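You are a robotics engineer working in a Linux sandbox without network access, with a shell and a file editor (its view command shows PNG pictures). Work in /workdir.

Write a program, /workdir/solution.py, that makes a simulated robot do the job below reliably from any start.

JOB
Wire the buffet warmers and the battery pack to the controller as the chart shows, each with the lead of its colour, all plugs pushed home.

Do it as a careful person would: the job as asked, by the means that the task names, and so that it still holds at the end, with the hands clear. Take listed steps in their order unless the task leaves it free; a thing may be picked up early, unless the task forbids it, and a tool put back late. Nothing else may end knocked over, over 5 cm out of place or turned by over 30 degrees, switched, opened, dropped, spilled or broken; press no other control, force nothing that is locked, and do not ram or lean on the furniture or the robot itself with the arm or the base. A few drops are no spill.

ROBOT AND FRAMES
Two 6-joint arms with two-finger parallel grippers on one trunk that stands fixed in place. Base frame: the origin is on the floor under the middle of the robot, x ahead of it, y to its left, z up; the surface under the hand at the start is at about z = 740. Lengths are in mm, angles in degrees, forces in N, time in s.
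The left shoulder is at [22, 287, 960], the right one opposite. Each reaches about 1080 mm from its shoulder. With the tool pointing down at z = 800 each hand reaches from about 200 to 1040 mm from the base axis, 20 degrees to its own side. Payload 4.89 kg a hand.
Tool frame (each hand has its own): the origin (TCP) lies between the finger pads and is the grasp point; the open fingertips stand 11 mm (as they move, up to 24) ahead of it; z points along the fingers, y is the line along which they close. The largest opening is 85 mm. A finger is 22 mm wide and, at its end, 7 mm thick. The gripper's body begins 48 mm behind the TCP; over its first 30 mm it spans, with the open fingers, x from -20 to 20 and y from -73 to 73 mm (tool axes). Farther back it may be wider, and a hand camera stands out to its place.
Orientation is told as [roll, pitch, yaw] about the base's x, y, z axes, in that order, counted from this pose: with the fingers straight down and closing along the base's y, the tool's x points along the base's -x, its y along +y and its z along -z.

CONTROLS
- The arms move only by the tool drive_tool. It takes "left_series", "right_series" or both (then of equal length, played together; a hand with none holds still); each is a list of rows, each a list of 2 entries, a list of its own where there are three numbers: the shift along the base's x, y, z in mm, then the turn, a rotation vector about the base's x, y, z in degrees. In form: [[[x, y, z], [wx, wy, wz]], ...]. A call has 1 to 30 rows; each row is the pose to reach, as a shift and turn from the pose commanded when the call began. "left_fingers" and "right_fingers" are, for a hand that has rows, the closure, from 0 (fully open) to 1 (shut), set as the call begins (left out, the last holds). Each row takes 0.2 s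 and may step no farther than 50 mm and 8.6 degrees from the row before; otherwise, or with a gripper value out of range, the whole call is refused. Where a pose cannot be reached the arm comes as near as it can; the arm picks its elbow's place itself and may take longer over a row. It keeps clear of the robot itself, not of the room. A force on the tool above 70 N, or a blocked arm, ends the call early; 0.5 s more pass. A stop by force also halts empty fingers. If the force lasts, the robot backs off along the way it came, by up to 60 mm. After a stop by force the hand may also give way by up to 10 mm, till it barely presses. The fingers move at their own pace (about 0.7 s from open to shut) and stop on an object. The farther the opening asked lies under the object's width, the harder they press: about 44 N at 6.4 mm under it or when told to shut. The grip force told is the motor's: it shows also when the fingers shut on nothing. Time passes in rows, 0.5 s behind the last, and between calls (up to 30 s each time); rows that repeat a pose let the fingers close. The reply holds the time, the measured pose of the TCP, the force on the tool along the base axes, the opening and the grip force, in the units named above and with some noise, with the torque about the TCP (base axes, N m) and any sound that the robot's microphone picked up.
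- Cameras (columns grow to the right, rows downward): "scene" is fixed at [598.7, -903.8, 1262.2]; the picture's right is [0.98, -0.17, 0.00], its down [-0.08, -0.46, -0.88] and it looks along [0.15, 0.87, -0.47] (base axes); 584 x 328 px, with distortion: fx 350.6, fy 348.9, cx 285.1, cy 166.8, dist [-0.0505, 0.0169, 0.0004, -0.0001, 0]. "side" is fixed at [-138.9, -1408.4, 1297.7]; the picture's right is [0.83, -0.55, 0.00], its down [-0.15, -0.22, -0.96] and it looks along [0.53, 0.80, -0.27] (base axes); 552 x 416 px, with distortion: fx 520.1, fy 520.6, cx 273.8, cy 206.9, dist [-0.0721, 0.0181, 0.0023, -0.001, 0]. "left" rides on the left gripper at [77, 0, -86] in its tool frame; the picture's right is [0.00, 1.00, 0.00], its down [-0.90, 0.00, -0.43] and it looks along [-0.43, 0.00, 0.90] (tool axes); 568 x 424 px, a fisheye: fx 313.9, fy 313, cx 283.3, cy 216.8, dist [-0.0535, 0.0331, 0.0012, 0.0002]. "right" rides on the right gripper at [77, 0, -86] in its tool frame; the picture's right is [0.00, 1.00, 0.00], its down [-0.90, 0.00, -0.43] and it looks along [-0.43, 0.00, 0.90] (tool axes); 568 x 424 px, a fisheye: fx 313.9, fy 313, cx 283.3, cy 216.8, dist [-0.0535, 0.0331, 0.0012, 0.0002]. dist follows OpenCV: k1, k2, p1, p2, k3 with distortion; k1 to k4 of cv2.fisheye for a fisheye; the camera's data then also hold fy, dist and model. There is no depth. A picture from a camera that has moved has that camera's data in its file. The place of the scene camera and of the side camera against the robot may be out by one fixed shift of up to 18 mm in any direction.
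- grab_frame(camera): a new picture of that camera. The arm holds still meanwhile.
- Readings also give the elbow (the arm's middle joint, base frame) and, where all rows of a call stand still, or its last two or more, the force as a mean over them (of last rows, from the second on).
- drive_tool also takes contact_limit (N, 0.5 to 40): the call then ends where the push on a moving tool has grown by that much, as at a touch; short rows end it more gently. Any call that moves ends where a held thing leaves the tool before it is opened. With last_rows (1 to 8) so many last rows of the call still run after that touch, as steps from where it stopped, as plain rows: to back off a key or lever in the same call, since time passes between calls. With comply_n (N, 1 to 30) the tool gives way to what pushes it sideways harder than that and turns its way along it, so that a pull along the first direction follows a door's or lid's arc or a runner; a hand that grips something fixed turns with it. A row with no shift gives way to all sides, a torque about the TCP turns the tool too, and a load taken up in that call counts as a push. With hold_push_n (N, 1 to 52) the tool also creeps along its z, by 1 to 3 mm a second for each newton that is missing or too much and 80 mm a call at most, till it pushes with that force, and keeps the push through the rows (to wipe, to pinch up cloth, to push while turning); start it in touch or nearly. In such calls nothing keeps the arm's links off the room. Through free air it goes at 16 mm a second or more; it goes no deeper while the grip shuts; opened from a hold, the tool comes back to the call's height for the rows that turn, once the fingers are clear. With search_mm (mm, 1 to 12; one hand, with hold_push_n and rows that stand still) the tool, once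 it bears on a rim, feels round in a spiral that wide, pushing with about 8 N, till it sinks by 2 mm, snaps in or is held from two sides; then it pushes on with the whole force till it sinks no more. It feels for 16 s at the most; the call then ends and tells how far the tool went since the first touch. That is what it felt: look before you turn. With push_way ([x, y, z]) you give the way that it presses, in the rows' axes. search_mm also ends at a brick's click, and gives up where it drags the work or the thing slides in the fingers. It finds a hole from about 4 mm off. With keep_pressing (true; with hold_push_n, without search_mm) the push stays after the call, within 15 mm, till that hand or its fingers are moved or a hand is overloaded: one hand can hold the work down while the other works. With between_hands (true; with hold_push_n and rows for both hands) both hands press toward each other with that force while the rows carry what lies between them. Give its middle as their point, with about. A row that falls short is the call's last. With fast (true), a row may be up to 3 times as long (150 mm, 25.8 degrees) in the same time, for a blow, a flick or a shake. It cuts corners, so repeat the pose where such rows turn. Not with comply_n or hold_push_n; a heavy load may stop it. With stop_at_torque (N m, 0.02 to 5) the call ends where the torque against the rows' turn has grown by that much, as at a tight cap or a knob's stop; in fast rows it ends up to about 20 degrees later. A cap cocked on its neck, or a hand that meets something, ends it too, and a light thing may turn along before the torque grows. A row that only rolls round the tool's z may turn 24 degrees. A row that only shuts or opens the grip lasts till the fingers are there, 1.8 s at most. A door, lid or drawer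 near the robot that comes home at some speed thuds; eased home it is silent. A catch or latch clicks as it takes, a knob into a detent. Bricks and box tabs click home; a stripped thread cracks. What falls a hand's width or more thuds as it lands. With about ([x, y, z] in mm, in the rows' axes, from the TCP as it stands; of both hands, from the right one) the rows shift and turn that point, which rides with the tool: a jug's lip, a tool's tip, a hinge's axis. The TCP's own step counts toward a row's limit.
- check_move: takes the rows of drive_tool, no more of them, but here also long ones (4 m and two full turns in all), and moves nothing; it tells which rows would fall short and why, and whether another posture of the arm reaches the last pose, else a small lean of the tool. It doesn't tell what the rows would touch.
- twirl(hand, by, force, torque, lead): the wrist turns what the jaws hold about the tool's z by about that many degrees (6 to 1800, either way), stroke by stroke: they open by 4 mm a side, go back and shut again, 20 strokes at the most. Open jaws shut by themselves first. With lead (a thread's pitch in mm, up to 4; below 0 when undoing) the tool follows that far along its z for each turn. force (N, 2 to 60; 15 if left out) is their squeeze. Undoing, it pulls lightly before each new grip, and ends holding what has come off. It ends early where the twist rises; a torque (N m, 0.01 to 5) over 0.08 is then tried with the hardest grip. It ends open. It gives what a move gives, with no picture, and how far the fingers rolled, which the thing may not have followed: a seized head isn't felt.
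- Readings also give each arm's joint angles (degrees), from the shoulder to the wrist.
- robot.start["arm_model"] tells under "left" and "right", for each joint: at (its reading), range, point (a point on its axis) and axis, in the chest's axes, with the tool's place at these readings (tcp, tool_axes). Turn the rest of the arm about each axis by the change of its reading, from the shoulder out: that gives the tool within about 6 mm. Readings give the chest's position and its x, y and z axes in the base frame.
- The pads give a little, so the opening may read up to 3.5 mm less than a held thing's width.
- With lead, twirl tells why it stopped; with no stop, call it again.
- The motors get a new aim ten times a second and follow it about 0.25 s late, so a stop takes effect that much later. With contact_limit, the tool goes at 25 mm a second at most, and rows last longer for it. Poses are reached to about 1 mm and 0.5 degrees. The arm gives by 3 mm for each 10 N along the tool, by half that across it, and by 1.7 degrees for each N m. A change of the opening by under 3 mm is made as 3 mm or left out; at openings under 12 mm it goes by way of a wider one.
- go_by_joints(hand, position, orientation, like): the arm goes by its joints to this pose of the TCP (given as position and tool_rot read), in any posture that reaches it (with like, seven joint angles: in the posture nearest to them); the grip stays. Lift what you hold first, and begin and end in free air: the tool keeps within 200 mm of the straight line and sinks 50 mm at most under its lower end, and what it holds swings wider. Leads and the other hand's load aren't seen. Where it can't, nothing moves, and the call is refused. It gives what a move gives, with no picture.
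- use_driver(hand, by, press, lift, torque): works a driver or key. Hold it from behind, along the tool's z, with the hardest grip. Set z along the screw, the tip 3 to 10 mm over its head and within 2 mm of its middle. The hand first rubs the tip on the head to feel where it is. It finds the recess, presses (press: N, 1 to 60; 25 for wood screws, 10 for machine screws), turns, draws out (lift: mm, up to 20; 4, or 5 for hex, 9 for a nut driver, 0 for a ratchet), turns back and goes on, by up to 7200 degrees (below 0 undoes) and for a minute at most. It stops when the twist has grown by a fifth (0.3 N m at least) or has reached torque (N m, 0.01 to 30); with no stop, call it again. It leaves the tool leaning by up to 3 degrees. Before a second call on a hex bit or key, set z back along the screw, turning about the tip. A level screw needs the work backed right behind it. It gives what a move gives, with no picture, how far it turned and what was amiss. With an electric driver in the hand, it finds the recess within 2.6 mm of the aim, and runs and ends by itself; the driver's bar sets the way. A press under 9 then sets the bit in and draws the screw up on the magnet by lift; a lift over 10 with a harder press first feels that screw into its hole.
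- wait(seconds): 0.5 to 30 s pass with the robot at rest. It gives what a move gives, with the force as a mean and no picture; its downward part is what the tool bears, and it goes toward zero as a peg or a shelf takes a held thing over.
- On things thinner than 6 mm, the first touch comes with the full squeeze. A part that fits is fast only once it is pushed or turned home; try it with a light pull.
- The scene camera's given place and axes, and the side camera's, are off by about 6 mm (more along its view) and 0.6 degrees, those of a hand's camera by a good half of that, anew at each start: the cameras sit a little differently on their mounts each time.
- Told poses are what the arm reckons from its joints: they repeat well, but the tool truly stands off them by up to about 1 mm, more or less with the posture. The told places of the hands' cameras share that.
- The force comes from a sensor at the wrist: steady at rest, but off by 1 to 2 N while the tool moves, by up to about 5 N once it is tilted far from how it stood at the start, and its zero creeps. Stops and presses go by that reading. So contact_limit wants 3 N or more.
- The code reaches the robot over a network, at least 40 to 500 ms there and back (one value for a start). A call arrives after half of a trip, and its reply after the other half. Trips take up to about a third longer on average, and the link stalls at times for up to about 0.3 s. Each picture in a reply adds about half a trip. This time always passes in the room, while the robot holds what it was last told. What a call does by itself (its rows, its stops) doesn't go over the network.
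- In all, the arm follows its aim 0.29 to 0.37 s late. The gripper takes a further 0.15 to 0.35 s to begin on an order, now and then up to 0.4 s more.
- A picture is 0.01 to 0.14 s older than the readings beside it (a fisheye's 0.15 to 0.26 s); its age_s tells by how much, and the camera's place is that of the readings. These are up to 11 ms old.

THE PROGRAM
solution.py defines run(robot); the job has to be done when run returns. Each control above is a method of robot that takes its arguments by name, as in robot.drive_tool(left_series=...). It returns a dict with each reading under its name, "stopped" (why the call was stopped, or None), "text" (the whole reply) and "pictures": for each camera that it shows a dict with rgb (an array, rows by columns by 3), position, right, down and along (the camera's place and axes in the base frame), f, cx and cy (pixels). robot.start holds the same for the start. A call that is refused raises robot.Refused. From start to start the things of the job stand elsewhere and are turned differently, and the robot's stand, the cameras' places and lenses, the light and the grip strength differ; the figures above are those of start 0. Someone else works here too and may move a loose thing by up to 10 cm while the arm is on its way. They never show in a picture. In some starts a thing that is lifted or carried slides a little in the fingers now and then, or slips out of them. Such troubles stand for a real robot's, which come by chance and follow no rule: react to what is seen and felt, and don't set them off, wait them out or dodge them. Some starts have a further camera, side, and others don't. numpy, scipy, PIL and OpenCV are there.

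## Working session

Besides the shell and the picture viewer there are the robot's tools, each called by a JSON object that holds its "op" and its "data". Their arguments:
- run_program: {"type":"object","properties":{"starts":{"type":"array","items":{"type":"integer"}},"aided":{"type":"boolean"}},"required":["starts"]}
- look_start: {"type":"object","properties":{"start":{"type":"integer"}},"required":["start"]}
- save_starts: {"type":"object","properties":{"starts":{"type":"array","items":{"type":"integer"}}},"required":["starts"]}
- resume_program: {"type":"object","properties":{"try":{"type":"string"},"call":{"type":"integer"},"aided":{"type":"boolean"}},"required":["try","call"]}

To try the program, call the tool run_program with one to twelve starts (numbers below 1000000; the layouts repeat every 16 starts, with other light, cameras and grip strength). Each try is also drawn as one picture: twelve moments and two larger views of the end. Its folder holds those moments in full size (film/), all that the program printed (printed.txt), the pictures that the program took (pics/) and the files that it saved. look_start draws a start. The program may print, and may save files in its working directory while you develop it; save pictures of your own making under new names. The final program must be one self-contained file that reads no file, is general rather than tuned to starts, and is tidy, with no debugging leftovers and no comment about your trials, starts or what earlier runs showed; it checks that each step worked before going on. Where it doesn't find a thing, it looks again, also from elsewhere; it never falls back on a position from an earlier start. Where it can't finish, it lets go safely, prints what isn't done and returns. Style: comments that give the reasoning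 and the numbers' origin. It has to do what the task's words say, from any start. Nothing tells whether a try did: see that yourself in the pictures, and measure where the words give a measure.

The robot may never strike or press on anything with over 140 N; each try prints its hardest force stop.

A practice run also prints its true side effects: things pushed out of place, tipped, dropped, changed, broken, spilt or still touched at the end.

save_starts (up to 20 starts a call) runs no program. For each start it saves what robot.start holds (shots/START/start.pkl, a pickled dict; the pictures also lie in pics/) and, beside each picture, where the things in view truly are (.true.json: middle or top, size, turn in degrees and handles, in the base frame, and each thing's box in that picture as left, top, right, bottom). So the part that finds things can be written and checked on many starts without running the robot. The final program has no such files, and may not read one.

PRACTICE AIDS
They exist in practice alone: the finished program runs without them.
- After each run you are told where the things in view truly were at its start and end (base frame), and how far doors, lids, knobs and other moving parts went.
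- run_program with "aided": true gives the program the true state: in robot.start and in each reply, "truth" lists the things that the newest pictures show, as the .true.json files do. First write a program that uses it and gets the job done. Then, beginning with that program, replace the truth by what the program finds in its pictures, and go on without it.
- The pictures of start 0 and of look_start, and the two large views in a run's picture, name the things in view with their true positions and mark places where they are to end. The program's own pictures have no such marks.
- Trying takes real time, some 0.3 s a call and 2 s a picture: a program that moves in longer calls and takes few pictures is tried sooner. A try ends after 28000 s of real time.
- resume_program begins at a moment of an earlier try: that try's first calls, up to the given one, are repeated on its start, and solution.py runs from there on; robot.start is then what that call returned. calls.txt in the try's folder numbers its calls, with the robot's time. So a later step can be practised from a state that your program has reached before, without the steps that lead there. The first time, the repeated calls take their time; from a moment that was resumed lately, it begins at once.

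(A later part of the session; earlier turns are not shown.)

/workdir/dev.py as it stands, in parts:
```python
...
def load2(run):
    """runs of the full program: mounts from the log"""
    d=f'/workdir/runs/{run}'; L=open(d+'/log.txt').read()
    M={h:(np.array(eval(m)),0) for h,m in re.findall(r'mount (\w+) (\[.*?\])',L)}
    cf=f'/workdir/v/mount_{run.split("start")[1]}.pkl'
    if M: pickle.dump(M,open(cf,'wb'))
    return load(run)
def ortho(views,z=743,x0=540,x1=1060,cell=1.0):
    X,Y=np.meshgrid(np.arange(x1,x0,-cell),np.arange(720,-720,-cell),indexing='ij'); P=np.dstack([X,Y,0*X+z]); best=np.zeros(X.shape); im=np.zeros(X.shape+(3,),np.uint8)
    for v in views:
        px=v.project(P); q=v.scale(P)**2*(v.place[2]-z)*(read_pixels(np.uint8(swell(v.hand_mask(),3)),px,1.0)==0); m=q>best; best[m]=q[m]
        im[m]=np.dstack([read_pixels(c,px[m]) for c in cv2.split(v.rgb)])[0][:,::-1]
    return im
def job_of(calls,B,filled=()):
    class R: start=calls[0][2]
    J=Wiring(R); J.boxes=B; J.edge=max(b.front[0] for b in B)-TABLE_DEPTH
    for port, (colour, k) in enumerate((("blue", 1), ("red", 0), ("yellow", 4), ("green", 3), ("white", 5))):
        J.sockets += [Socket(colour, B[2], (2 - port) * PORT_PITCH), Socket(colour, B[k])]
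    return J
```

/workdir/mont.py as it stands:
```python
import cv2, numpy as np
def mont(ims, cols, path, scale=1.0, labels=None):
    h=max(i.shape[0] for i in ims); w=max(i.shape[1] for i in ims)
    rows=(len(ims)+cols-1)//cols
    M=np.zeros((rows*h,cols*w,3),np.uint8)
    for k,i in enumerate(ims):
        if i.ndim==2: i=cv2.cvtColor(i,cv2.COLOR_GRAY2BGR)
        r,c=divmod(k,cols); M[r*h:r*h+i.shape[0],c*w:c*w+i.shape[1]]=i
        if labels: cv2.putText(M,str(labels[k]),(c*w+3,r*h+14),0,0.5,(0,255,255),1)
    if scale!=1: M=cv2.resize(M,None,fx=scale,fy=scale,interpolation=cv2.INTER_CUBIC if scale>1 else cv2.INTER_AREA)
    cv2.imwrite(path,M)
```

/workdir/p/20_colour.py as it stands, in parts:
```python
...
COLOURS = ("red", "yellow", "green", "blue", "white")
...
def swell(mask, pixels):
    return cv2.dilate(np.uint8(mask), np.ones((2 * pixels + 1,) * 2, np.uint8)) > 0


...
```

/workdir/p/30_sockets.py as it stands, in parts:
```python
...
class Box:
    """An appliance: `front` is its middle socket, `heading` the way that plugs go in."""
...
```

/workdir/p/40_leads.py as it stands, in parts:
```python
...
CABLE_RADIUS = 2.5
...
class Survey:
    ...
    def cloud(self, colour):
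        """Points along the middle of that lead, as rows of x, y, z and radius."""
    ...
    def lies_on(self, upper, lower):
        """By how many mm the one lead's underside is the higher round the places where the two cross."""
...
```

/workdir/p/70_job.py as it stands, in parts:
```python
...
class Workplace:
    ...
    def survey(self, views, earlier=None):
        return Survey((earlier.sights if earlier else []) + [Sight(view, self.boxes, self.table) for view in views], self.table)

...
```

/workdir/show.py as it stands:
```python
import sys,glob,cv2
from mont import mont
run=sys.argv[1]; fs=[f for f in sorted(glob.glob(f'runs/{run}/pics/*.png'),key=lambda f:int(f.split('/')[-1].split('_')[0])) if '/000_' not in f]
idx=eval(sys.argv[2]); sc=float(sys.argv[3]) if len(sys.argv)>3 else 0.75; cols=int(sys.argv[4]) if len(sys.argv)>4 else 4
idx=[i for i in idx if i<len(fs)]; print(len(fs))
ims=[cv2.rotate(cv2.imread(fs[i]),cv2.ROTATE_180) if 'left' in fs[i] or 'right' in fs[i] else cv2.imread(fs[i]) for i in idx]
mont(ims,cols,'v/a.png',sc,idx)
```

View /workdir/v/a.png

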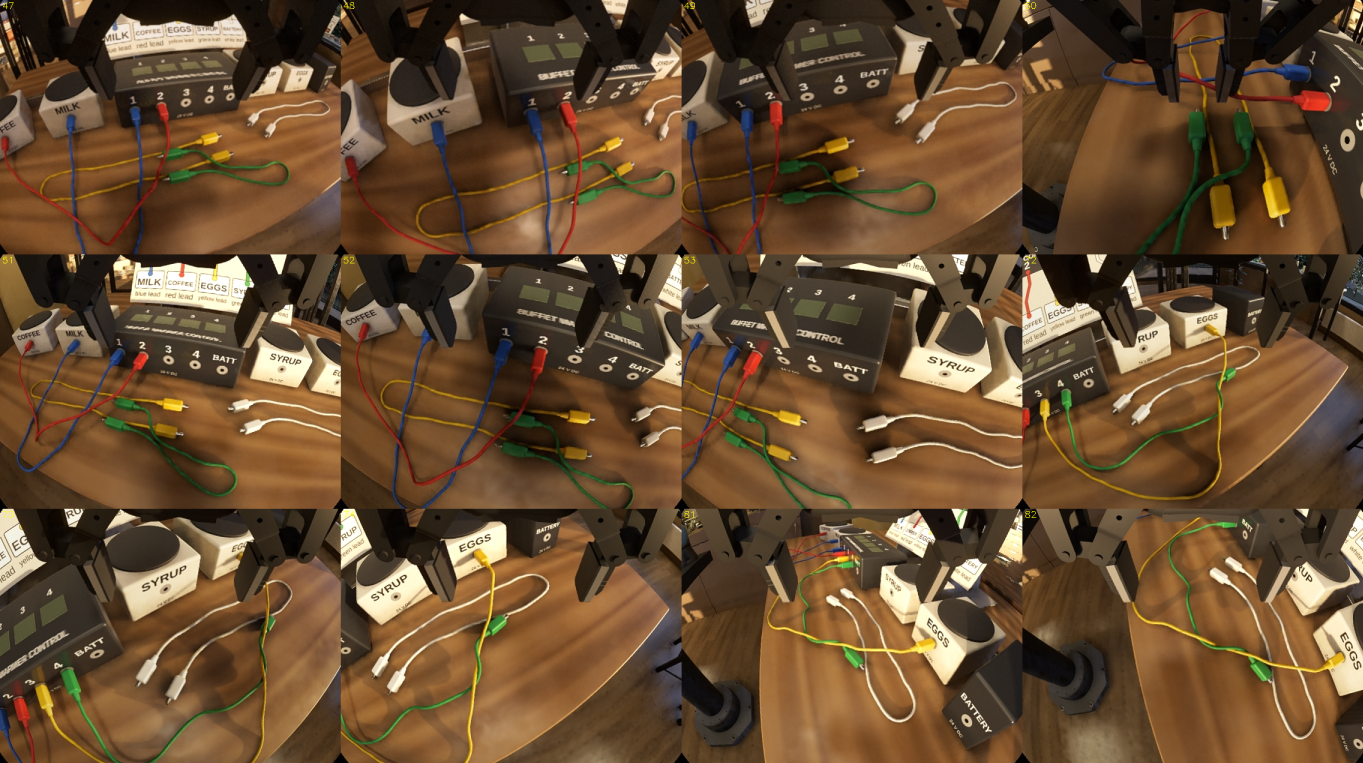

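```bash
cd /workdir && grep -v '  \.' runs/022_start54/log.txt | grep -e PLAN -e SETBACK -e ' lay ' | cut -c1-170; grep -v '  \.' runs/019_start37/log.txt | grep -e PLAN -e SETBACK -e ' lay ' | cut -c1-170;  for r in 37 45 46; do grep -B8 'SETBACK.*held up' runs/019_start$r/log.txt | grep -e stop -e reach -e touch -e ended| cut -c1-150; done; python show.py 022_start49 "[56,57,58,67,68,69,70,71]" 0.6 4
```

```text
[c30 p18] PLAN green plug in the warmer right 0.0 [706.7, -127.8, 767.4, 90.2, 15.3] 26.0 15.0 0.0 True [700.4, -105.1, 116.2]
[c56 p23] PLAN green plug in the controller right 1.1 [723.4, -132.8, 767.5, 87.0, 16.7] 26.0 15.0 0.0 True None
[c88 p34] PLAN blue plug in the controller left 2.1 [707.7, 88.0, 767.8, -108.4, 25.6] 26.0 26.0 0.0 True [760.4, 329.9, 94.8]
[c113 p39] PLAN blue plug in the warmer left 11.2 [749.5, 339.0, 767.2, 23.6, 13.7] 20.0 15.0 0.0 True None
[c151 p50] PLAN white plug in the battery right 4.8 [807.3, -264.0, 767.1, 70.7, 12.1] 20.0 10.0 0.0 True [790.4, -210.1, 89.1]
[c163 p51] SETBACK white the hand was held up on its way
[c170 p54] PLAN yellow plug in the warmer right 2.0 [810.0, 209.4, 767.7, 22.7, 22.9] 26.0 20.0 0.0 True [760.4, -30.1, 90.6]
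[c198 p59] PLAN yellow plug in the controller right 1.5 [728.4, -22.2, 767.6, 100.9, 18.8] 26.0 15.0 0.0 True None
[c230 p70] PLAN white plug in the battery right 4.5 [832.1, -313.3, 764.3, 67.0, 0.0] 18.0 0.0 45.0 False [775.4, -270.1, 91.9]
[c239 p70] lay [820.4, -510.1, 747.5, -30.0]
[c245 p70] SETBACK white the plug had to be laid down for a better grip
[c251 p73] PLAN white plug in the battery right 3.5 [798.8, -510.0, 768.7, -90.4, 20.8] 26.0 26.0 0.0 True [775.4, -270.1, 91.9]
[c277 p78] PLAN white plug in the controller right 4.5 [793.3, -327.3, 770.0, 77.6, 0.0] 18.0 0.0 29.6 False None
[c282 p78] lay [775.4, -330.6, 747.5, 90.0]
[c288 p78] SETBACK white the plug had to be laid down for a better grip
[c294 p81] PLAN red plug in the controller right 3.7 [783.5, -266.5, 767.0, 101.7, 11.6] 26.0 10.0 0.0 True [745.4, 209.4, 100.0]
[c306 p82] SETBACK red the hand was held up on its way
[c322 p91] PLAN red plug in the controller right 6.5 [785.6, -265.6, 767.1, 105.8, 12.2] 26.0 15.0 0.0 True [745.4, 209.4, 100.0]
[c334 p92] SETBACK red the hand was held up on its way
[c350 p101] PLAN red plug in the warmer right 5.0 [800.1, -303.0, 764.3, 109.4, 0.0] 18.0 0.0 44.9 False [760.4, -30.6, -89.3]
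[c359 p101] lay [760.4, 179.4, 747.5, 90.0]
[c365 p101] SETBACK red the plug had to be laid down for a better grip
[c377 p107] PLAN white plug in the controller right 1.0 [768.1, -78.9, 767.3, 80.3, 14.5] 26.0 15.0 0.0 True None
[c408 p118] PLAN red plug in the warmer left 2.3 [757.6, 177.1, 768.7, 91.9, 10.8] 26.0 15.0 0.0 True [760.4, -30.6, -89.3]
[c433 p123] PLAN red plug in the controller right 0.2 [771.2, -9.2, 767.0, -72.0, 11.4] 26.0 15.0 0.0 True None
[c51 p32] PLAN blue plug in the controller left 0.2 [642.5, 177.4, 766.4, -72.2, 15.6] 26.0 15.0 0.0 True [709.2, 371.6, 94.7]
[c78 p38] PLAN blue plug in the warmer left 0.2 [712.3, 374.7, 766.3, 64.9, 14.2] 26.0 15.0 0.0 True None
[c109 p49] PLAN green plug in the warmer right 0.0 [649.3, -97.4, 766.3, 71.5, 15.0] 26.0 15.0 0.0 True [679.2, -18.4, 93.5]
[c136 p55] PLAN green plug in the controller right 1.1 [673.3, -45.9, 766.3, 87.3, 14.4] 26.0 15.0 0.0 True None
[c168 p66] PLAN red plug in the controller right 0.1 [659.9, -266.0, 766.4, 115.8, 15.7] 26.0 15.0 0.0 True [649.2, 296.6, 108.0]
[c196 p72] PLAN red plug in the warmer left 1.2 [651.1, 305.1, 766.5, 99.1, 16.8] 26.0 15.0 0.0 True None
[c227 p83] PLAN yellow plug in the controller right 4.0 [742.9, -47.3, 765.6, -73.3, 7.8] 20.0 10.0 0.0 True [709.2, -423.4, -93.8]
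[c239 p84] SETBACK yellow the hand was held up on its way
[c245 p87] PLAN white plug in the controller right 1.6 [774.7, -119.2, 764.4, 106.6, 0.4] 26.0 0.0 0.0 False [709.2, -498.4, -94.0]
[c257 p88] SETBACK white the hand was held up on its way
[c273 p97] PLAN yellow plug in the controller right 4.1 [782.5, -29.0, 766.6, -72.7, 19.2] 20.0 20.0 0.0 True [709.2, -423.4, -93.8]
[c301 p103] PLAN yellow plug in the warmer right 0.2 [742.5, -439.6, 766.2, -72.5, 13.0] 26.0 15.0 0.0 True None
[c333 p114] PLAN white plug in the controller right 6.9 [770.7, -155.5, 763.3, -50.9, 0.0] 18.0 0.0 52.2 False [709.2, -498.4, -94.1]
[c344 p114] SETBACK white the hand was held up on its way
[c360 p123] PLAN white plug in the controller right 8.4 [752.9, -117.9, 763.3, 90.9, 0.0] 18.0 0.0 162.3 False [709.2, -498.4, -94.1]
[c371 p123] SETBACK white the hand was held up on its way
[c387 p132] PLAN white plug in the controller right 7.2 [741.3, -151.6, 766.8, 24.5, 25.2] 26.0 26.0 0.0 True [709.2, -498.4, -94.1]
[c415 p138] PLAN white plug in the battery right 2.4 [727.7, -408.2, 767.8, -105.9, -1.9] 26.0 15.0 0.0 True None
[c234 p84]   . r [745.3, -47.0, 915.4] [-10.1, -67.8] F [2.3, -1.6, -4.3] w 14.0 t 556.6 stopped in row 2 (right hand): the force on the tool changed 
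[c252 p88]   . r [777.4, -107.3, 1282.2] [-33.2, 42.5] F [-2.6, -1.2, 1.2] w 14.0 t 615.7 stopped in row 15 (right hand): the force on the tool change
[c339 p114]   . r [776.1, -145.9, 1174.3] [-26.6, -10.9] F [-1.7, -0.5, -4.9] w 3.6 t 830.1 stopped in row 11 (right hand): the force on the tool chan
[c366 p123]   . r [772.6, -105.7, 1120.3] [-18.4, 46.8] F [-1.5, -0.9, -4.1] w 3.1 t 898.3 stopped in row 9 (right hand): the force on the tool change
[c275 p87]   . l [794.9, 89.4, 798.3] [-14.1, -63.9] F [-0.4, -0.5, -0.5] w 14.0 t 635.8 stopped in row 3 (left hand): the force on the tool changed b
[c384 p106]   . l [830.5, 347.3, 1323.4] [-39.2, -10.7] F [-1.2, -1.0, -0.5] w 2.3 t 939.8 stopped in row 16 (left hand): the force on the tool change
164
```

View /workdir/v/a.png

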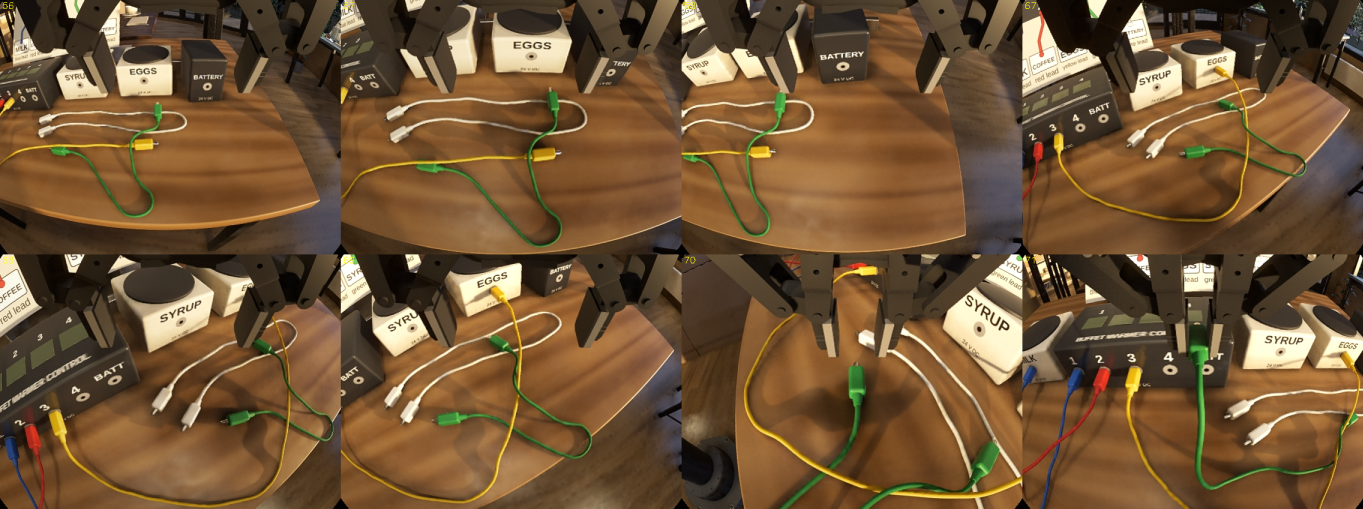

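```bash
cd /workdir && python show.py 022_start54 "[15,17,31,47,48,50,51,53,78,79,80,81]" 0.6 4
```

```text
131
```

View /workdir/v/a.png

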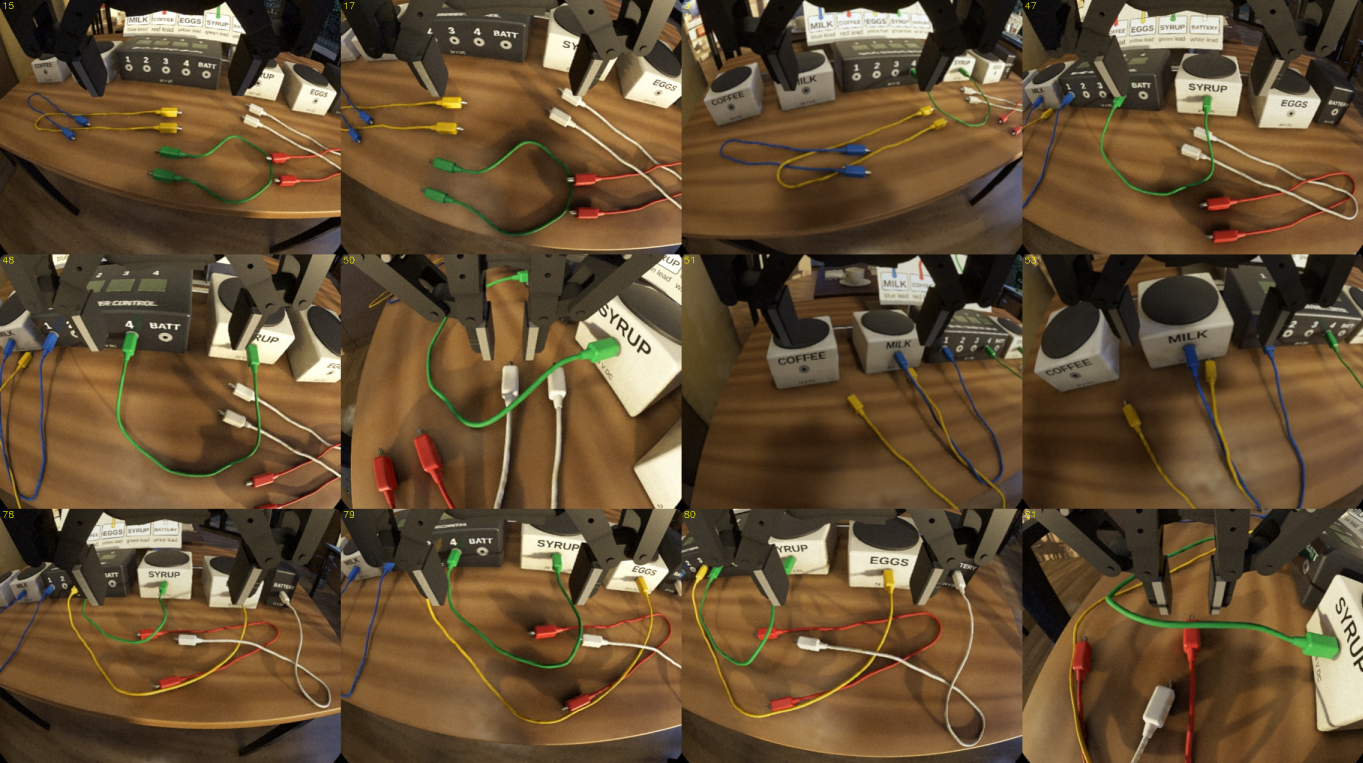

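```bash
cd /workdir && cat dev.py; cat t14.py | head -40; ls runs
```

```text
import glob,pickle,cv2,numpy as np,os,sys,time
from mont import mont
np.set_printoptions(suppress=True,precision=1,linewidth=200)
def note(*a): pass
for _f in sorted(glob.glob('/workdir/p/[0-9]*.py')): exec(compile(open(_f).read(),_f,'exec'))
def load(run):
    """all hand views of a run, calibrated; each has .hand .truth .call .k"""
    d=f'/workdir/runs/{run}'
    calls=pickle.load(open(d+'/calls.pkl','rb'))
    fs=[f for f in sorted(glob.glob(d+'/pics/*.png'),key=lambda f:int(f.split('/')[-1].split('_')[0])) if '/000_' not in f]
    class R: start=calls[0][2]
    rig=Rig(R); V=[]
    for ci,(name,kw,L) in enumerate(calls):
        if name=='grab_frame':
            h=kw['camera']; p=dict(L['pictures'][h]); p['rgb']=cv2.imread(fs[len(V)])[...,::-1]
            if h not in HANDS: V.append(None); continue
            v=rig.view(h,p); v.hand=h; v.truth=L.get('truth'); v.call=ci; v.k=len(V); V.append(v)
        elif 'left_position' in L: rig.reading=L
    cf=f'/workdir/v/mount_{run.split("start")[1]}.pkl'
    if os.path.exists(cf): M=pickle.load(open(cf,'rb'))
    else:
        M={h:find_mount([v for v in V[:14] if v.hand==h]) for h in HANDS}; pickle.dump(M,open(cf,'wb')); print(run,M)
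    V=[v and v.corrected(M[v.hand][0]) for v in V]
    rig.mounts={h:M[h][0] for h in HANDS}
    return V,calls,rig
def up(im): return cv2.rotate(np.ascontiguousarray(im[...,::-1]),cv2.ROTATE_180)
SURV=[f'008_start{s}' for s in (2,5,6,9,13,14,19,28)]
PAL=np.array([(255,0,0),(255,255,0),(0,255,0),(0,80,255),(255,255,255),(90,0,90),(0,0,0)],np.uint8)
def labim(v,lab): 
    im=(v.rgb*0.35).astype(np.uint8); im[lab>=0]=PAL[lab[lab>=0]]; im[lab==-2]//=2; return im
def true_boxes(start):
    T={}
    for d in glob.glob('/workdir/runs/00[3489]_start*'):
        if int(d.split('start')[1])%16!=start%16: continue
        Ls=[c[2] for c in pickle.load(open(d+'/calls.pkl','rb'))] if os.path.exists(d+'/calls.pkl') else pickle.load(open(d+'/log.pkl','rb'))
        for L in Ls:
            for t in L.get('truth',[]):
                if 'plug' not in t['name'] and 'lead' not in t['name']: T.setdefault(t['name'],(np.array(t['centre'])[:2]-60*way(t['yaw']+90)[:2],t['yaw']+90))
    return T
LOC=['010_start13']+[f'011_start{s}' for s in (2,5,14,19,22,24,27,31)]
def boxes_of(run,V):
    cf=f'/workdir/v/boxes_{run}.pkl'
    if os.path.exists(cf): return [Box(*b) for b in pickle.load(open(cf,'rb'))]
    B=find_boxes([v for v in V if v.opening>60],740); pickle.dump([(b.kind,b.front,b.heading) for b in B],open(cf,'wb')); return B
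def draw_plug(im,v,p,S=1,col=(255,0,255)):
    h=cv2.convexHull(np.float32(v.project(p.at(PLUG_BODY))))
    cv2.polylines(im,[np.int32(((h+.5)*S-.5)*16)],True,col,1,cv2.LINE_AA,4)
    a,b=(v.project(p.at([(16,0,0),(26,0,0)]))+.5)*S-.5
    cv2.line(im,tuple(np.int32(a*16)),tuple(np.int32(b*16)),col,1,cv2.LINE_AA,4)
def crop(v,P,plugs,half=40,out=220,sight=None,col=None):
    c=np.round(v.project(P)).astype(int); r=int(half*v.scale(P)); S=6
    im=cv2.resize(np.ascontiguousarray(v.rgb[...,::-1]),None,fx=S,fy=S,interpolation=cv2.INTER_CUBIC)
    if sight is not None:
        m=cv2.resize(sight.inset(col),None,fx=S,fy=S,interpolation=cv2.INTER_LINEAR)>0
        cv2.drawContours(im,cv2.findContours(np.uint8(m),cv2.RETR_LIST,cv2.CHAIN_APPROX_NONE)[0],-1,(255,255,0),2)
    for p in plugs:
        h=cv2.convexHull(np.float32(v.project(p.at(PLUG_BODY)))); cv2.polylines(im,[np.int32((h+.5)*S-.5)],True,(255,0,255),2)
        a,b=np.int32((v.project(p.at([(16,0,0),(26,0,0)]))+.5)*S-.5); cv2.line(im,tuple(a),tuple(b),(255,0,255),2)
    im=cv2.copyMakeBorder(im,*(r*S+600,)*4,cv2.BORDER_CONSTANT); c=np.clip(c,-90,(650,510))
    return cv2.rotate(cv2.resize(im[c[1]*S+600:(c[1]+2*r)*S+600,c[0]*S+600:(c[0]+2*r)*S+600],(out,out),interpolation=cv2.INTER_AREA),cv2.ROTATE_180)

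def _body():
    g=unit(np.random.RandomState(0).randn(150,3)); return (PLUG_CORE[:,None]+EDGE_RADIUS*g).reshape(-1,3)
PLUG_BODY=_body()
import re
def load2(run):
    """runs of the full program: mounts from the log"""
    d=f'/workdir/runs/{run}'; L=open(d+'/log.txt').read()
    M={h:(np.array(eval(m)),0) for h,m in re.findall(r'mount (\w+) (\[.*?\])',L)}
    cf=f'/workdir/v/mount_{run.split("start")[1]}.pkl'
    if M: pickle.dump(M,open(cf,'wb'))
    return load(run)
def ortho(views,z=743,x0=540,x1=1060,cell=1.0):
    X,Y=np.meshgrid(np.arange(x1,x0,-cell),np.arange(720,-720,-cell),indexing='ij'); P=np.dstack([X,Y,0*X+z]); best=np.zeros(X.shape); im=np.zeros(X.shape+(3,),np.uint8)
    for v in views:
        px=v.project(P); q=v.scale(P)**2*(v.place[2]-z)*(read_pixels(np.uint8(swell(v.hand_mask(),3)),px,1.0)==0); m=q>best; best[m]=q[m]
        im[m]=np.dstack([read_pixels(c,px[m]) for c in cv2.split(v.rgb)])[0][:,::-1]
    return im
def job_of(calls,B,filled=()):
    class R: start=calls[0][2]
    J=Wiring(R); J.boxes=B; J.edge=max(b.front[0] for b in B)-TABLE_DEPTH
    for port, (colour, k) in enumerate((("blue", 1), ("red", 0), ("yellow", 4), ("green", 3), ("white", 5))):
        J.sockets += [Socket(colour, B[2], (2 - port) * PORT_PITCH), Socket(colour, B[k])]
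    return J
from dev import *
for run in LOC:
    V,c,r=load(run); B=boxes_of(run,V); J=job_of(c,B)
    t0=time.time(); J.note_leads(V[4:14]); print(run,[len(J.places[c]) for c in COLOURS],J.next_lead(),round(time.time()-t0))
    for i,col in enumerate(('yellow','blue','white','red','green')):
        t0=time.time(); S=J.survey(V[16+4*i:19+4*i]); P=S.plugs(col); t1=time.time(); g,s,d,L=J.plan(col,S,P,[p.centre for p in P])
        print(' ',s,g.hand,round(g.cost,1),g.pose,g.opening,g.run,d,L.centre[:2],round(L.heading),J.hoisted(g.hand,L.centre,LEAD_LENGTHS[col]+100)[4],'%.1f %.1f'%(t1-t0,time.time()-t1))
002_start14
003_start0
004_start0
004_start13
004_start2
004_start5
005_start0
006_start13
007_start13
008_start13
008_start14
008_start19
008_start2
008_start28
008_start5
008_start6
008_start9
009_start13
010_start13
011_start14
011_start19
011_start2
011_start22
011_start24
011_start27
011_start31
011_start5
012_start0
013_start0
014_start0
015_start0
015_start19
015_start2
016_start0
017_start0
017_start13
018_start0
019_start37
019_start40
019_start45
019_start46
020_start0
021_start0
022_start49
022_start52
022_start54
022_start55
022_start57
022_start58
022_start59
022_start60
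```

```bash
cd /workdir && cat >> dev.py <<'E'
def log_boxes(run):
    T=open(f'/workdir/runs/{run}/log.txt').read(); line=[l for l in T.splitlines() if '] boxes' in l][-1]
    return [Box(*eval(b)) for b in re.findall(r"\('.*?\)",line)]
FULL=sorted(os.path.basename(d) for d in glob.glob('/workdir/runs/0*') if os.path.basename(d)[:3] in ('015','019','022'))
E
cat > t23.py <<'E'
from dev import *
def cuts(self, upper, lower):
    masks=[self.labels==COLOURS.index(c) for c in (upper,lower)]
    zones,count=ndimage.label(swell(masks[0],3)&swell(masks[1],3))
    pieces=[ndimage.label(m,np.ones((3,3)))[0] for m in masks]
    pieces=[p*(np.bincount(p.ravel())>=12)[p] for p in pieces]
    return [int(np.sign(np.count_nonzero(np.unique(pieces[1][zones==k]))-np.count_nonzero(np.unique(pieces[0][zones==k])))) for k in range(1,count+1) if all(p[zones==k].any() for p in pieces)]
ims=[]
for run in FULL:
    V,c,r=load2(run); B=log_boxes(run); J=job_of(c,B)
    S=J.survey([v for v in V[:14] if v.tool[2,2]<-0.85]); out=[]
    for a,b in itertools.combinations(COLOURS,2):
        v=sum((cuts(s,a,b) for s in S.sights),[]); h=S.lies_on(a,b)
        if v or h: out.append(f'{a[0]}/{b[0]} +{v.count(1)} ={v.count(0)} -{v.count(-1)} h{h:.1f}')
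    print(run,' | '.join(out)); ims.append(ortho(V[4:14],x0=560,x1=900)[:,180:1340])
mont(ims,3,'v/a.png',0.5,[r[9:] for r in FULL])
E
python t23.py
```

```text
Traceback (most recent call last):
  File "/workdir/t23.py", line 10, in <module>
    V,c,r=load2(run); B=log_boxes(run); J=job_of(c,B)
                                          ~~~~~~^^^^^
  File "/workdir/dev.py", line 81, in job_of
    J=Wiring(R); J.boxes=B; J.edge=max(b.front[0] for b in B)-TABLE_DEPTH
  File "/workdir/p/80_wiring.py", line 20, in __init__
    self.mishaps = (Setback, robot.Refused, ValueError, LookupError)     # the last two: a picture shows too little
                             ^^^^^^^^^^^^^
AttributeError: type object 'R' has no attribute 'Refused'
```

View /workdir/v/a.png

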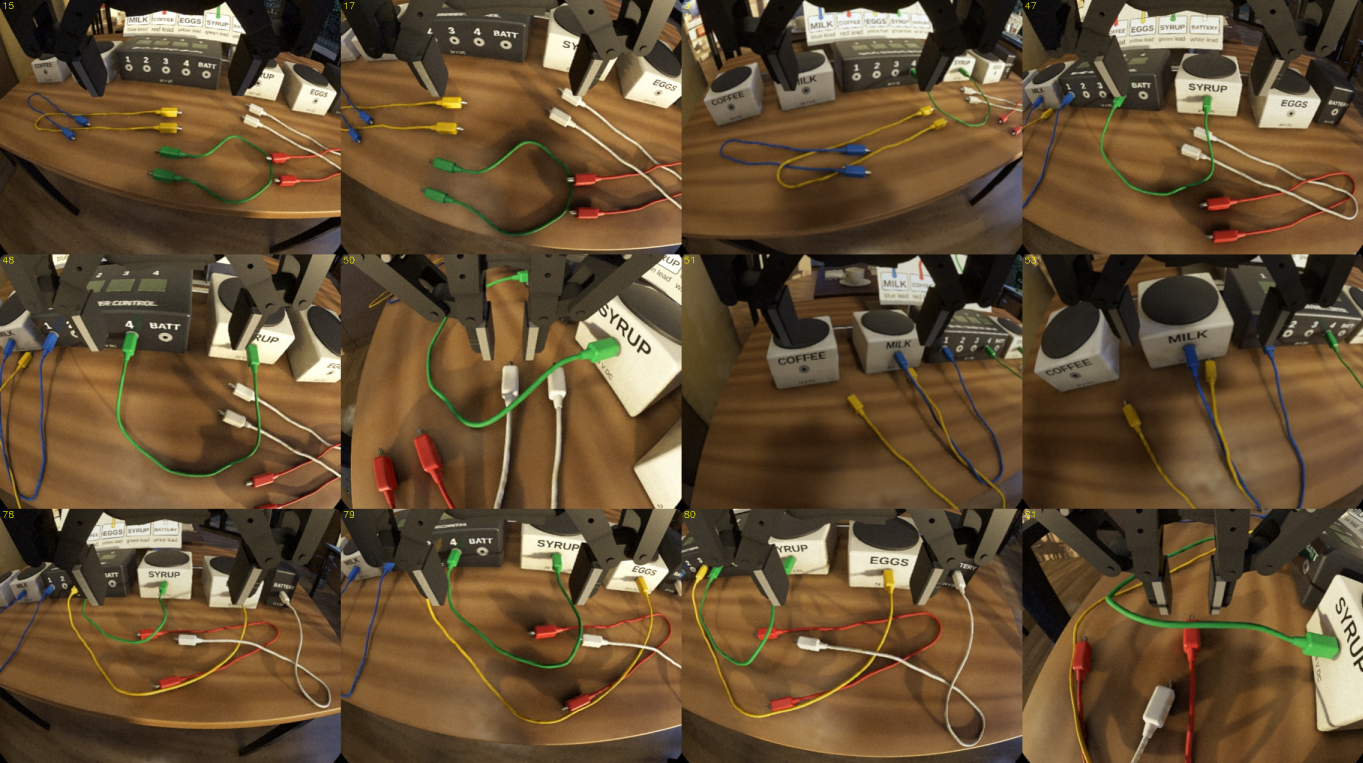

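```bash
cd /workdir && sed -i 's/class R: start=calls\[0\]\[2\]$/class R: start=calls[0][2]; Refused=KeyError/' dev.py && python t23.py
```

```text
015_start0 r/b +0 =1 -0 h0.0 | r/w +1 =8 -0 h0.0 | y/w +0 =3 -0 h0.0 | g/w +0 =19 -2 h-2.0 | b/w +2 =6 -1 h0.0
015_start19 r/w +2 =9 -0 h0.0 | y/w +0 =6 -0 h0.0 | g/w +1 =15 -3 h-4.0 | b/w +2 =12 -0 h0.0
015_start2 r/w +2 =12 -0 h0.0 | y/g +0 =35 -6 h-2.0 | y/w +1 =8 -0 h0.0 | g/w +0 =6 -0 h0.0 | b/w +3 =15 -0 h0.0
019_start37 r/g +7 =7 -0 h0.0 | r/w +2 =11 -0 h0.0 | y/b +0 =2 -6 h-4.0 | y/w +0 =10 -0 h0.0 | g/w +2 =14 -6 h0.0 | b/w +4 =16 -1 h0.0
019_start40 r/w +1 =20 -0 h0.0 | y/w +0 =4 -0 h0.0 | g/b +0 =3 -0 h0.0 | g/w +2 =22 -2 h-2.0 | b/w +5 =15 -0 h0.0
019_start45 r/b +0 =1 -0 h0.0 | r/w +4 =6 -0 h0.0 | y/b +0 =33 -0 h-4.0 | y/w +0 =10 -0 h0.0 | g/b +0 =1 -0 h0.0 | g/w +0 =9 -0 h0.0 | b/w +7 =15 -0 h0.0
019_start46 r/w +5 =10 -0 h2.0 | y/g +2 =21 -0 h-2.0 | y/b +0 =12 -0 h-2.0 | y/w +1 =5 -0 h0.0 | g/w +0 =9 -0 h0.0 | b/w +0 =10 -0 h0.0
022_start49 r/w +0 =5 -0 h0.0 | y/g +1 =15 -6 h0.0 | y/b +0 =5 -1 h0.0 | y/w +0 =8 -0 h0.0 | g/b +0 =1 -0 h0.0 | g/w +0 =10 -0 h0.0 | b/w +1 =9 -0 h0.0
022_start52 r/w +0 =3 -0 h0.0 | y/w +0 =5 -0 h0.0 | g/w +0 =8 -0 h0.0 | b/w +1 =10 -0 h0.0
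022_start54 r/g +3 =5 -0 h0.0 | r/w +4 =19 -7 h-4.0 | y/b +1 =35 -1 h-3.3 | y/w +1 =13 -0 h0.0 | g/w +0 =6 -3 h0.0 | b/w +4 =24 -0 h0.0
022_start55 r/y +0 =1 -0 h0.0 | r/g +2 =9 -0 h0.5 | r/w +1 =7 -0 h0.0 | y/g +0 =1 -0 h0.0 | y/b +1 =19 -2 h-2.0 | y/w +0 =8 -0 h0.0 | g/w +0 =8 -2 h0.0 | b/w +2 =18 -0 h0.0
022_start57 r/g +0 =1 -0 h0.0 | r/b +0 =1 -0 h0.0 | r/w +2 =5 -0 h0.0 | y/w +0 =6 -0 h0.0 | g/b +1 =1 -0 h0.0 | g/w +3 =11 -0 h0.0 | b/w +7 =17 -3 h0.0
022_start58 r/w +0 =4 -0 h0.0 | y/w +0 =5 -0 h0.0 | g/b +2 =1 -0 h0.0 | g/w +5 =8 -0 h0.0 | b/w +6 =14 -0 h0.0
022_start59 r/w +0 =9 -0 h0.0 | y/g +0 =35 -1 h-2.0 | y/b +0 =13 -0 h-4.0 | y/w +1 =13 -0 h0.0 | g/w +0 =8 -0 h0.0 | b/w +4 =11 -1 h0.0
022_start60 r/w +0 =11 -1 h0.0 | y/w +0 =7 -0 h0.0 | g/b +0 =2 -0 h0.0 | g/w +1 =21 -3 h-2.7 | b/w +5 =5 -0 h0.0
```

```bash
cd /workdir && cat > t24.py <<'E'
from dev import *
V,c,r=load2('022_start54'); ims=[]
for k in (31,32,33,34):
    im=ortho([V[k]],z=745,x0=660,x1=830,cell=0.4); ims.append(im[:,int((720-300)/0.4):int((720-20)/0.4)])
mont(ims,2,'v/a.png',0.8,[31,32,33,34])
E
python t24.py; cp v/a.png v/b.png; python show.py 022_start54 "[35,36,37,38]" 0.6 4
```

```text
131
```

View /workdir/v/b.png

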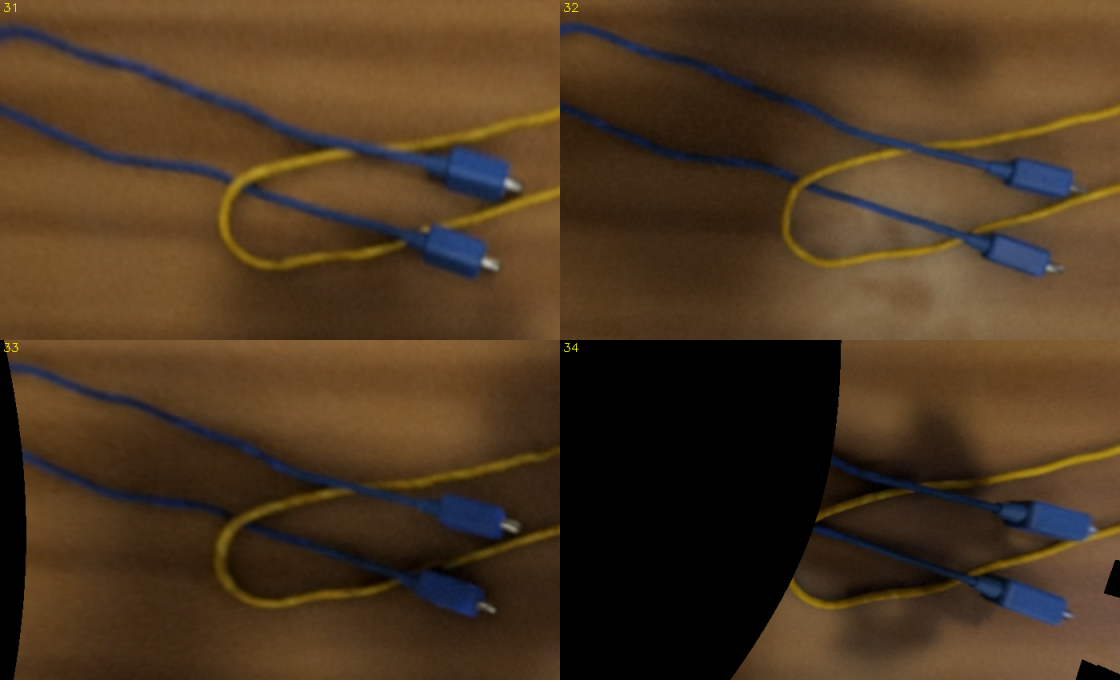

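View /workdir/v/a.png

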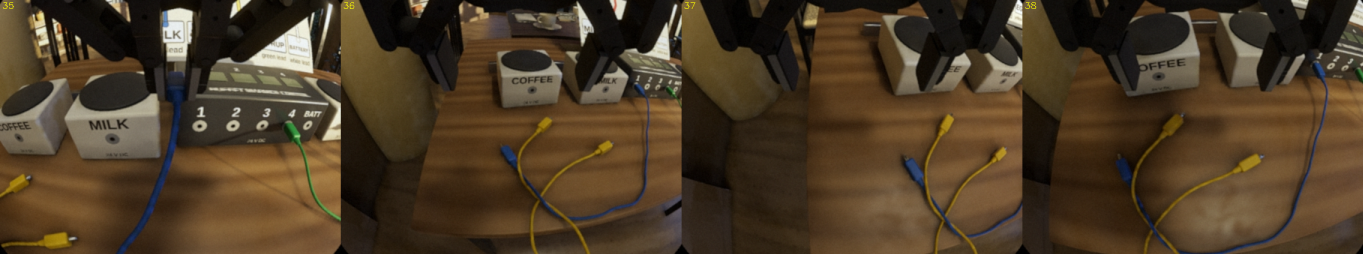

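```bash
cd /workdir && cat > t23.py <<'E'
from dev import *
C={}
for run in FULL:
    V,c,r=load2(run); B=log_boxes(run); J=job_of(c,B)
    S=J.survey([v for v in V[:14] if v.tool[2,2]<-0.85]); C[run]={k:S.cloud(k) for k in COLOURS}
    if run=='022_start49':
        S=J.survey(V[41:47]); C[run+'b']={k:S.cloud(k) for k in COLOURS}
pickle.dump(C,open('v/clouds.pkl','wb'))
for run,cl in C.items():
    out=[]
    for a,b in itertools.combinations(COLOURS,2):
        clouds=cl[a],cl[b]
        cr=clouds[0][np.any(np.linalg.norm(clouds[0][:,None,:2]-clouds[1][:,:2],axis=2)<10,1),:2]
        if not len(cr): continue
        r=[]
        for R in (22,12):
            near=[c[cKDTree(cr).query(c[:,:2])[0]<R] for c in clouds]
            u=[p[:,2]-np.maximum(p[:,3]-1,CABLE_RADIUS) for p in near]
            r+=[np.median(u[0])-np.median(u[1]),np.minimum(u[0],755).mean()-np.minimum(u[1],755).mean(), np.minimum(near[0][:,2],758).mean()-np.minimum(near[1][:,2],758).mean()]
        out.append(f'{a[0]}/{b[0]} n{len(cr)} {np.array(r)}')
    print(run,' | '.join(out))
E
python t23.py
```

```text
015_start0 g/w n14 [-2.  -1.7 -2.4 -2.  -1.7 -2.1]
015_start19 g/w n46 [-4.  -3.8 -3.5 -4.  -3.8 -3.6]
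015_start2 r/w n35 [ 0.  -0.3 -0.3 -2.  -0.9 -0.9] | y/g n38 [-2.  -2.2 -1.7 -2.  -2.  -1.8]
019_start37 y/b n14 [-4.  -2.4 -2.4 -4.  -2.3 -2.3]
019_start40 r/w n24 [ 0.  -0.8 -0.8 -2.  -0.7 -0.7] | g/w n8 [-2.  -1.3 -1.3 -2.  -1.5 -1.5]
019_start45 r/w n9 [0.  1.  1.  0.  0.8 0.8] | y/b n38 [-4.  -2.2 -2.3 -4.  -2.1 -2.1]
019_start46 r/w n25 [2.  1.7 1.7 1.  1.6 1.6] | y/g n5 [-2.  -1.  -0.2  0.  -0.7 -0.5] | y/b n5 [-2.  -2.  -2.  -4.  -2.4 -2.4]
022_start49 y/g n17 [ 0.   0.3  0.5 -4.  -2.6 -2. ]
022_start49b r/g n6 [37.3 15.6 13.2 37.7 15.8 12.6] | y/g n19 [0.  0.8 0.7 4.  0.8 1.1]
022_start52 
022_start54 r/w n51 [-4.  -3.5 -3.5 -4.  -3.3 -3.3] | y/b n27 [-3.3 -1.4 -2.  -2.  -1.5 -1.7]
022_start55 r/g n1 [0.5 0.9 3.7 0.5 1.2 3.8] | y/b n31 [-2.  -1.3 -1.3 -2.  -1.6 -1.6]
022_start57 
022_start58 
022_start59 y/g n29 [-2.  -1.8 -1.6 -2.  -1.6 -1.5] | y/b n5 [-4.  -3.9 -4.6 -4.  -4.8 -4.8]
022_start60 r/w n3 [ 0.  -0.2 -0.2  0.   0.   0. ] | g/w n31 [-2.7 -2.7 -3.4 -4.  -3.2 -3.6]
```

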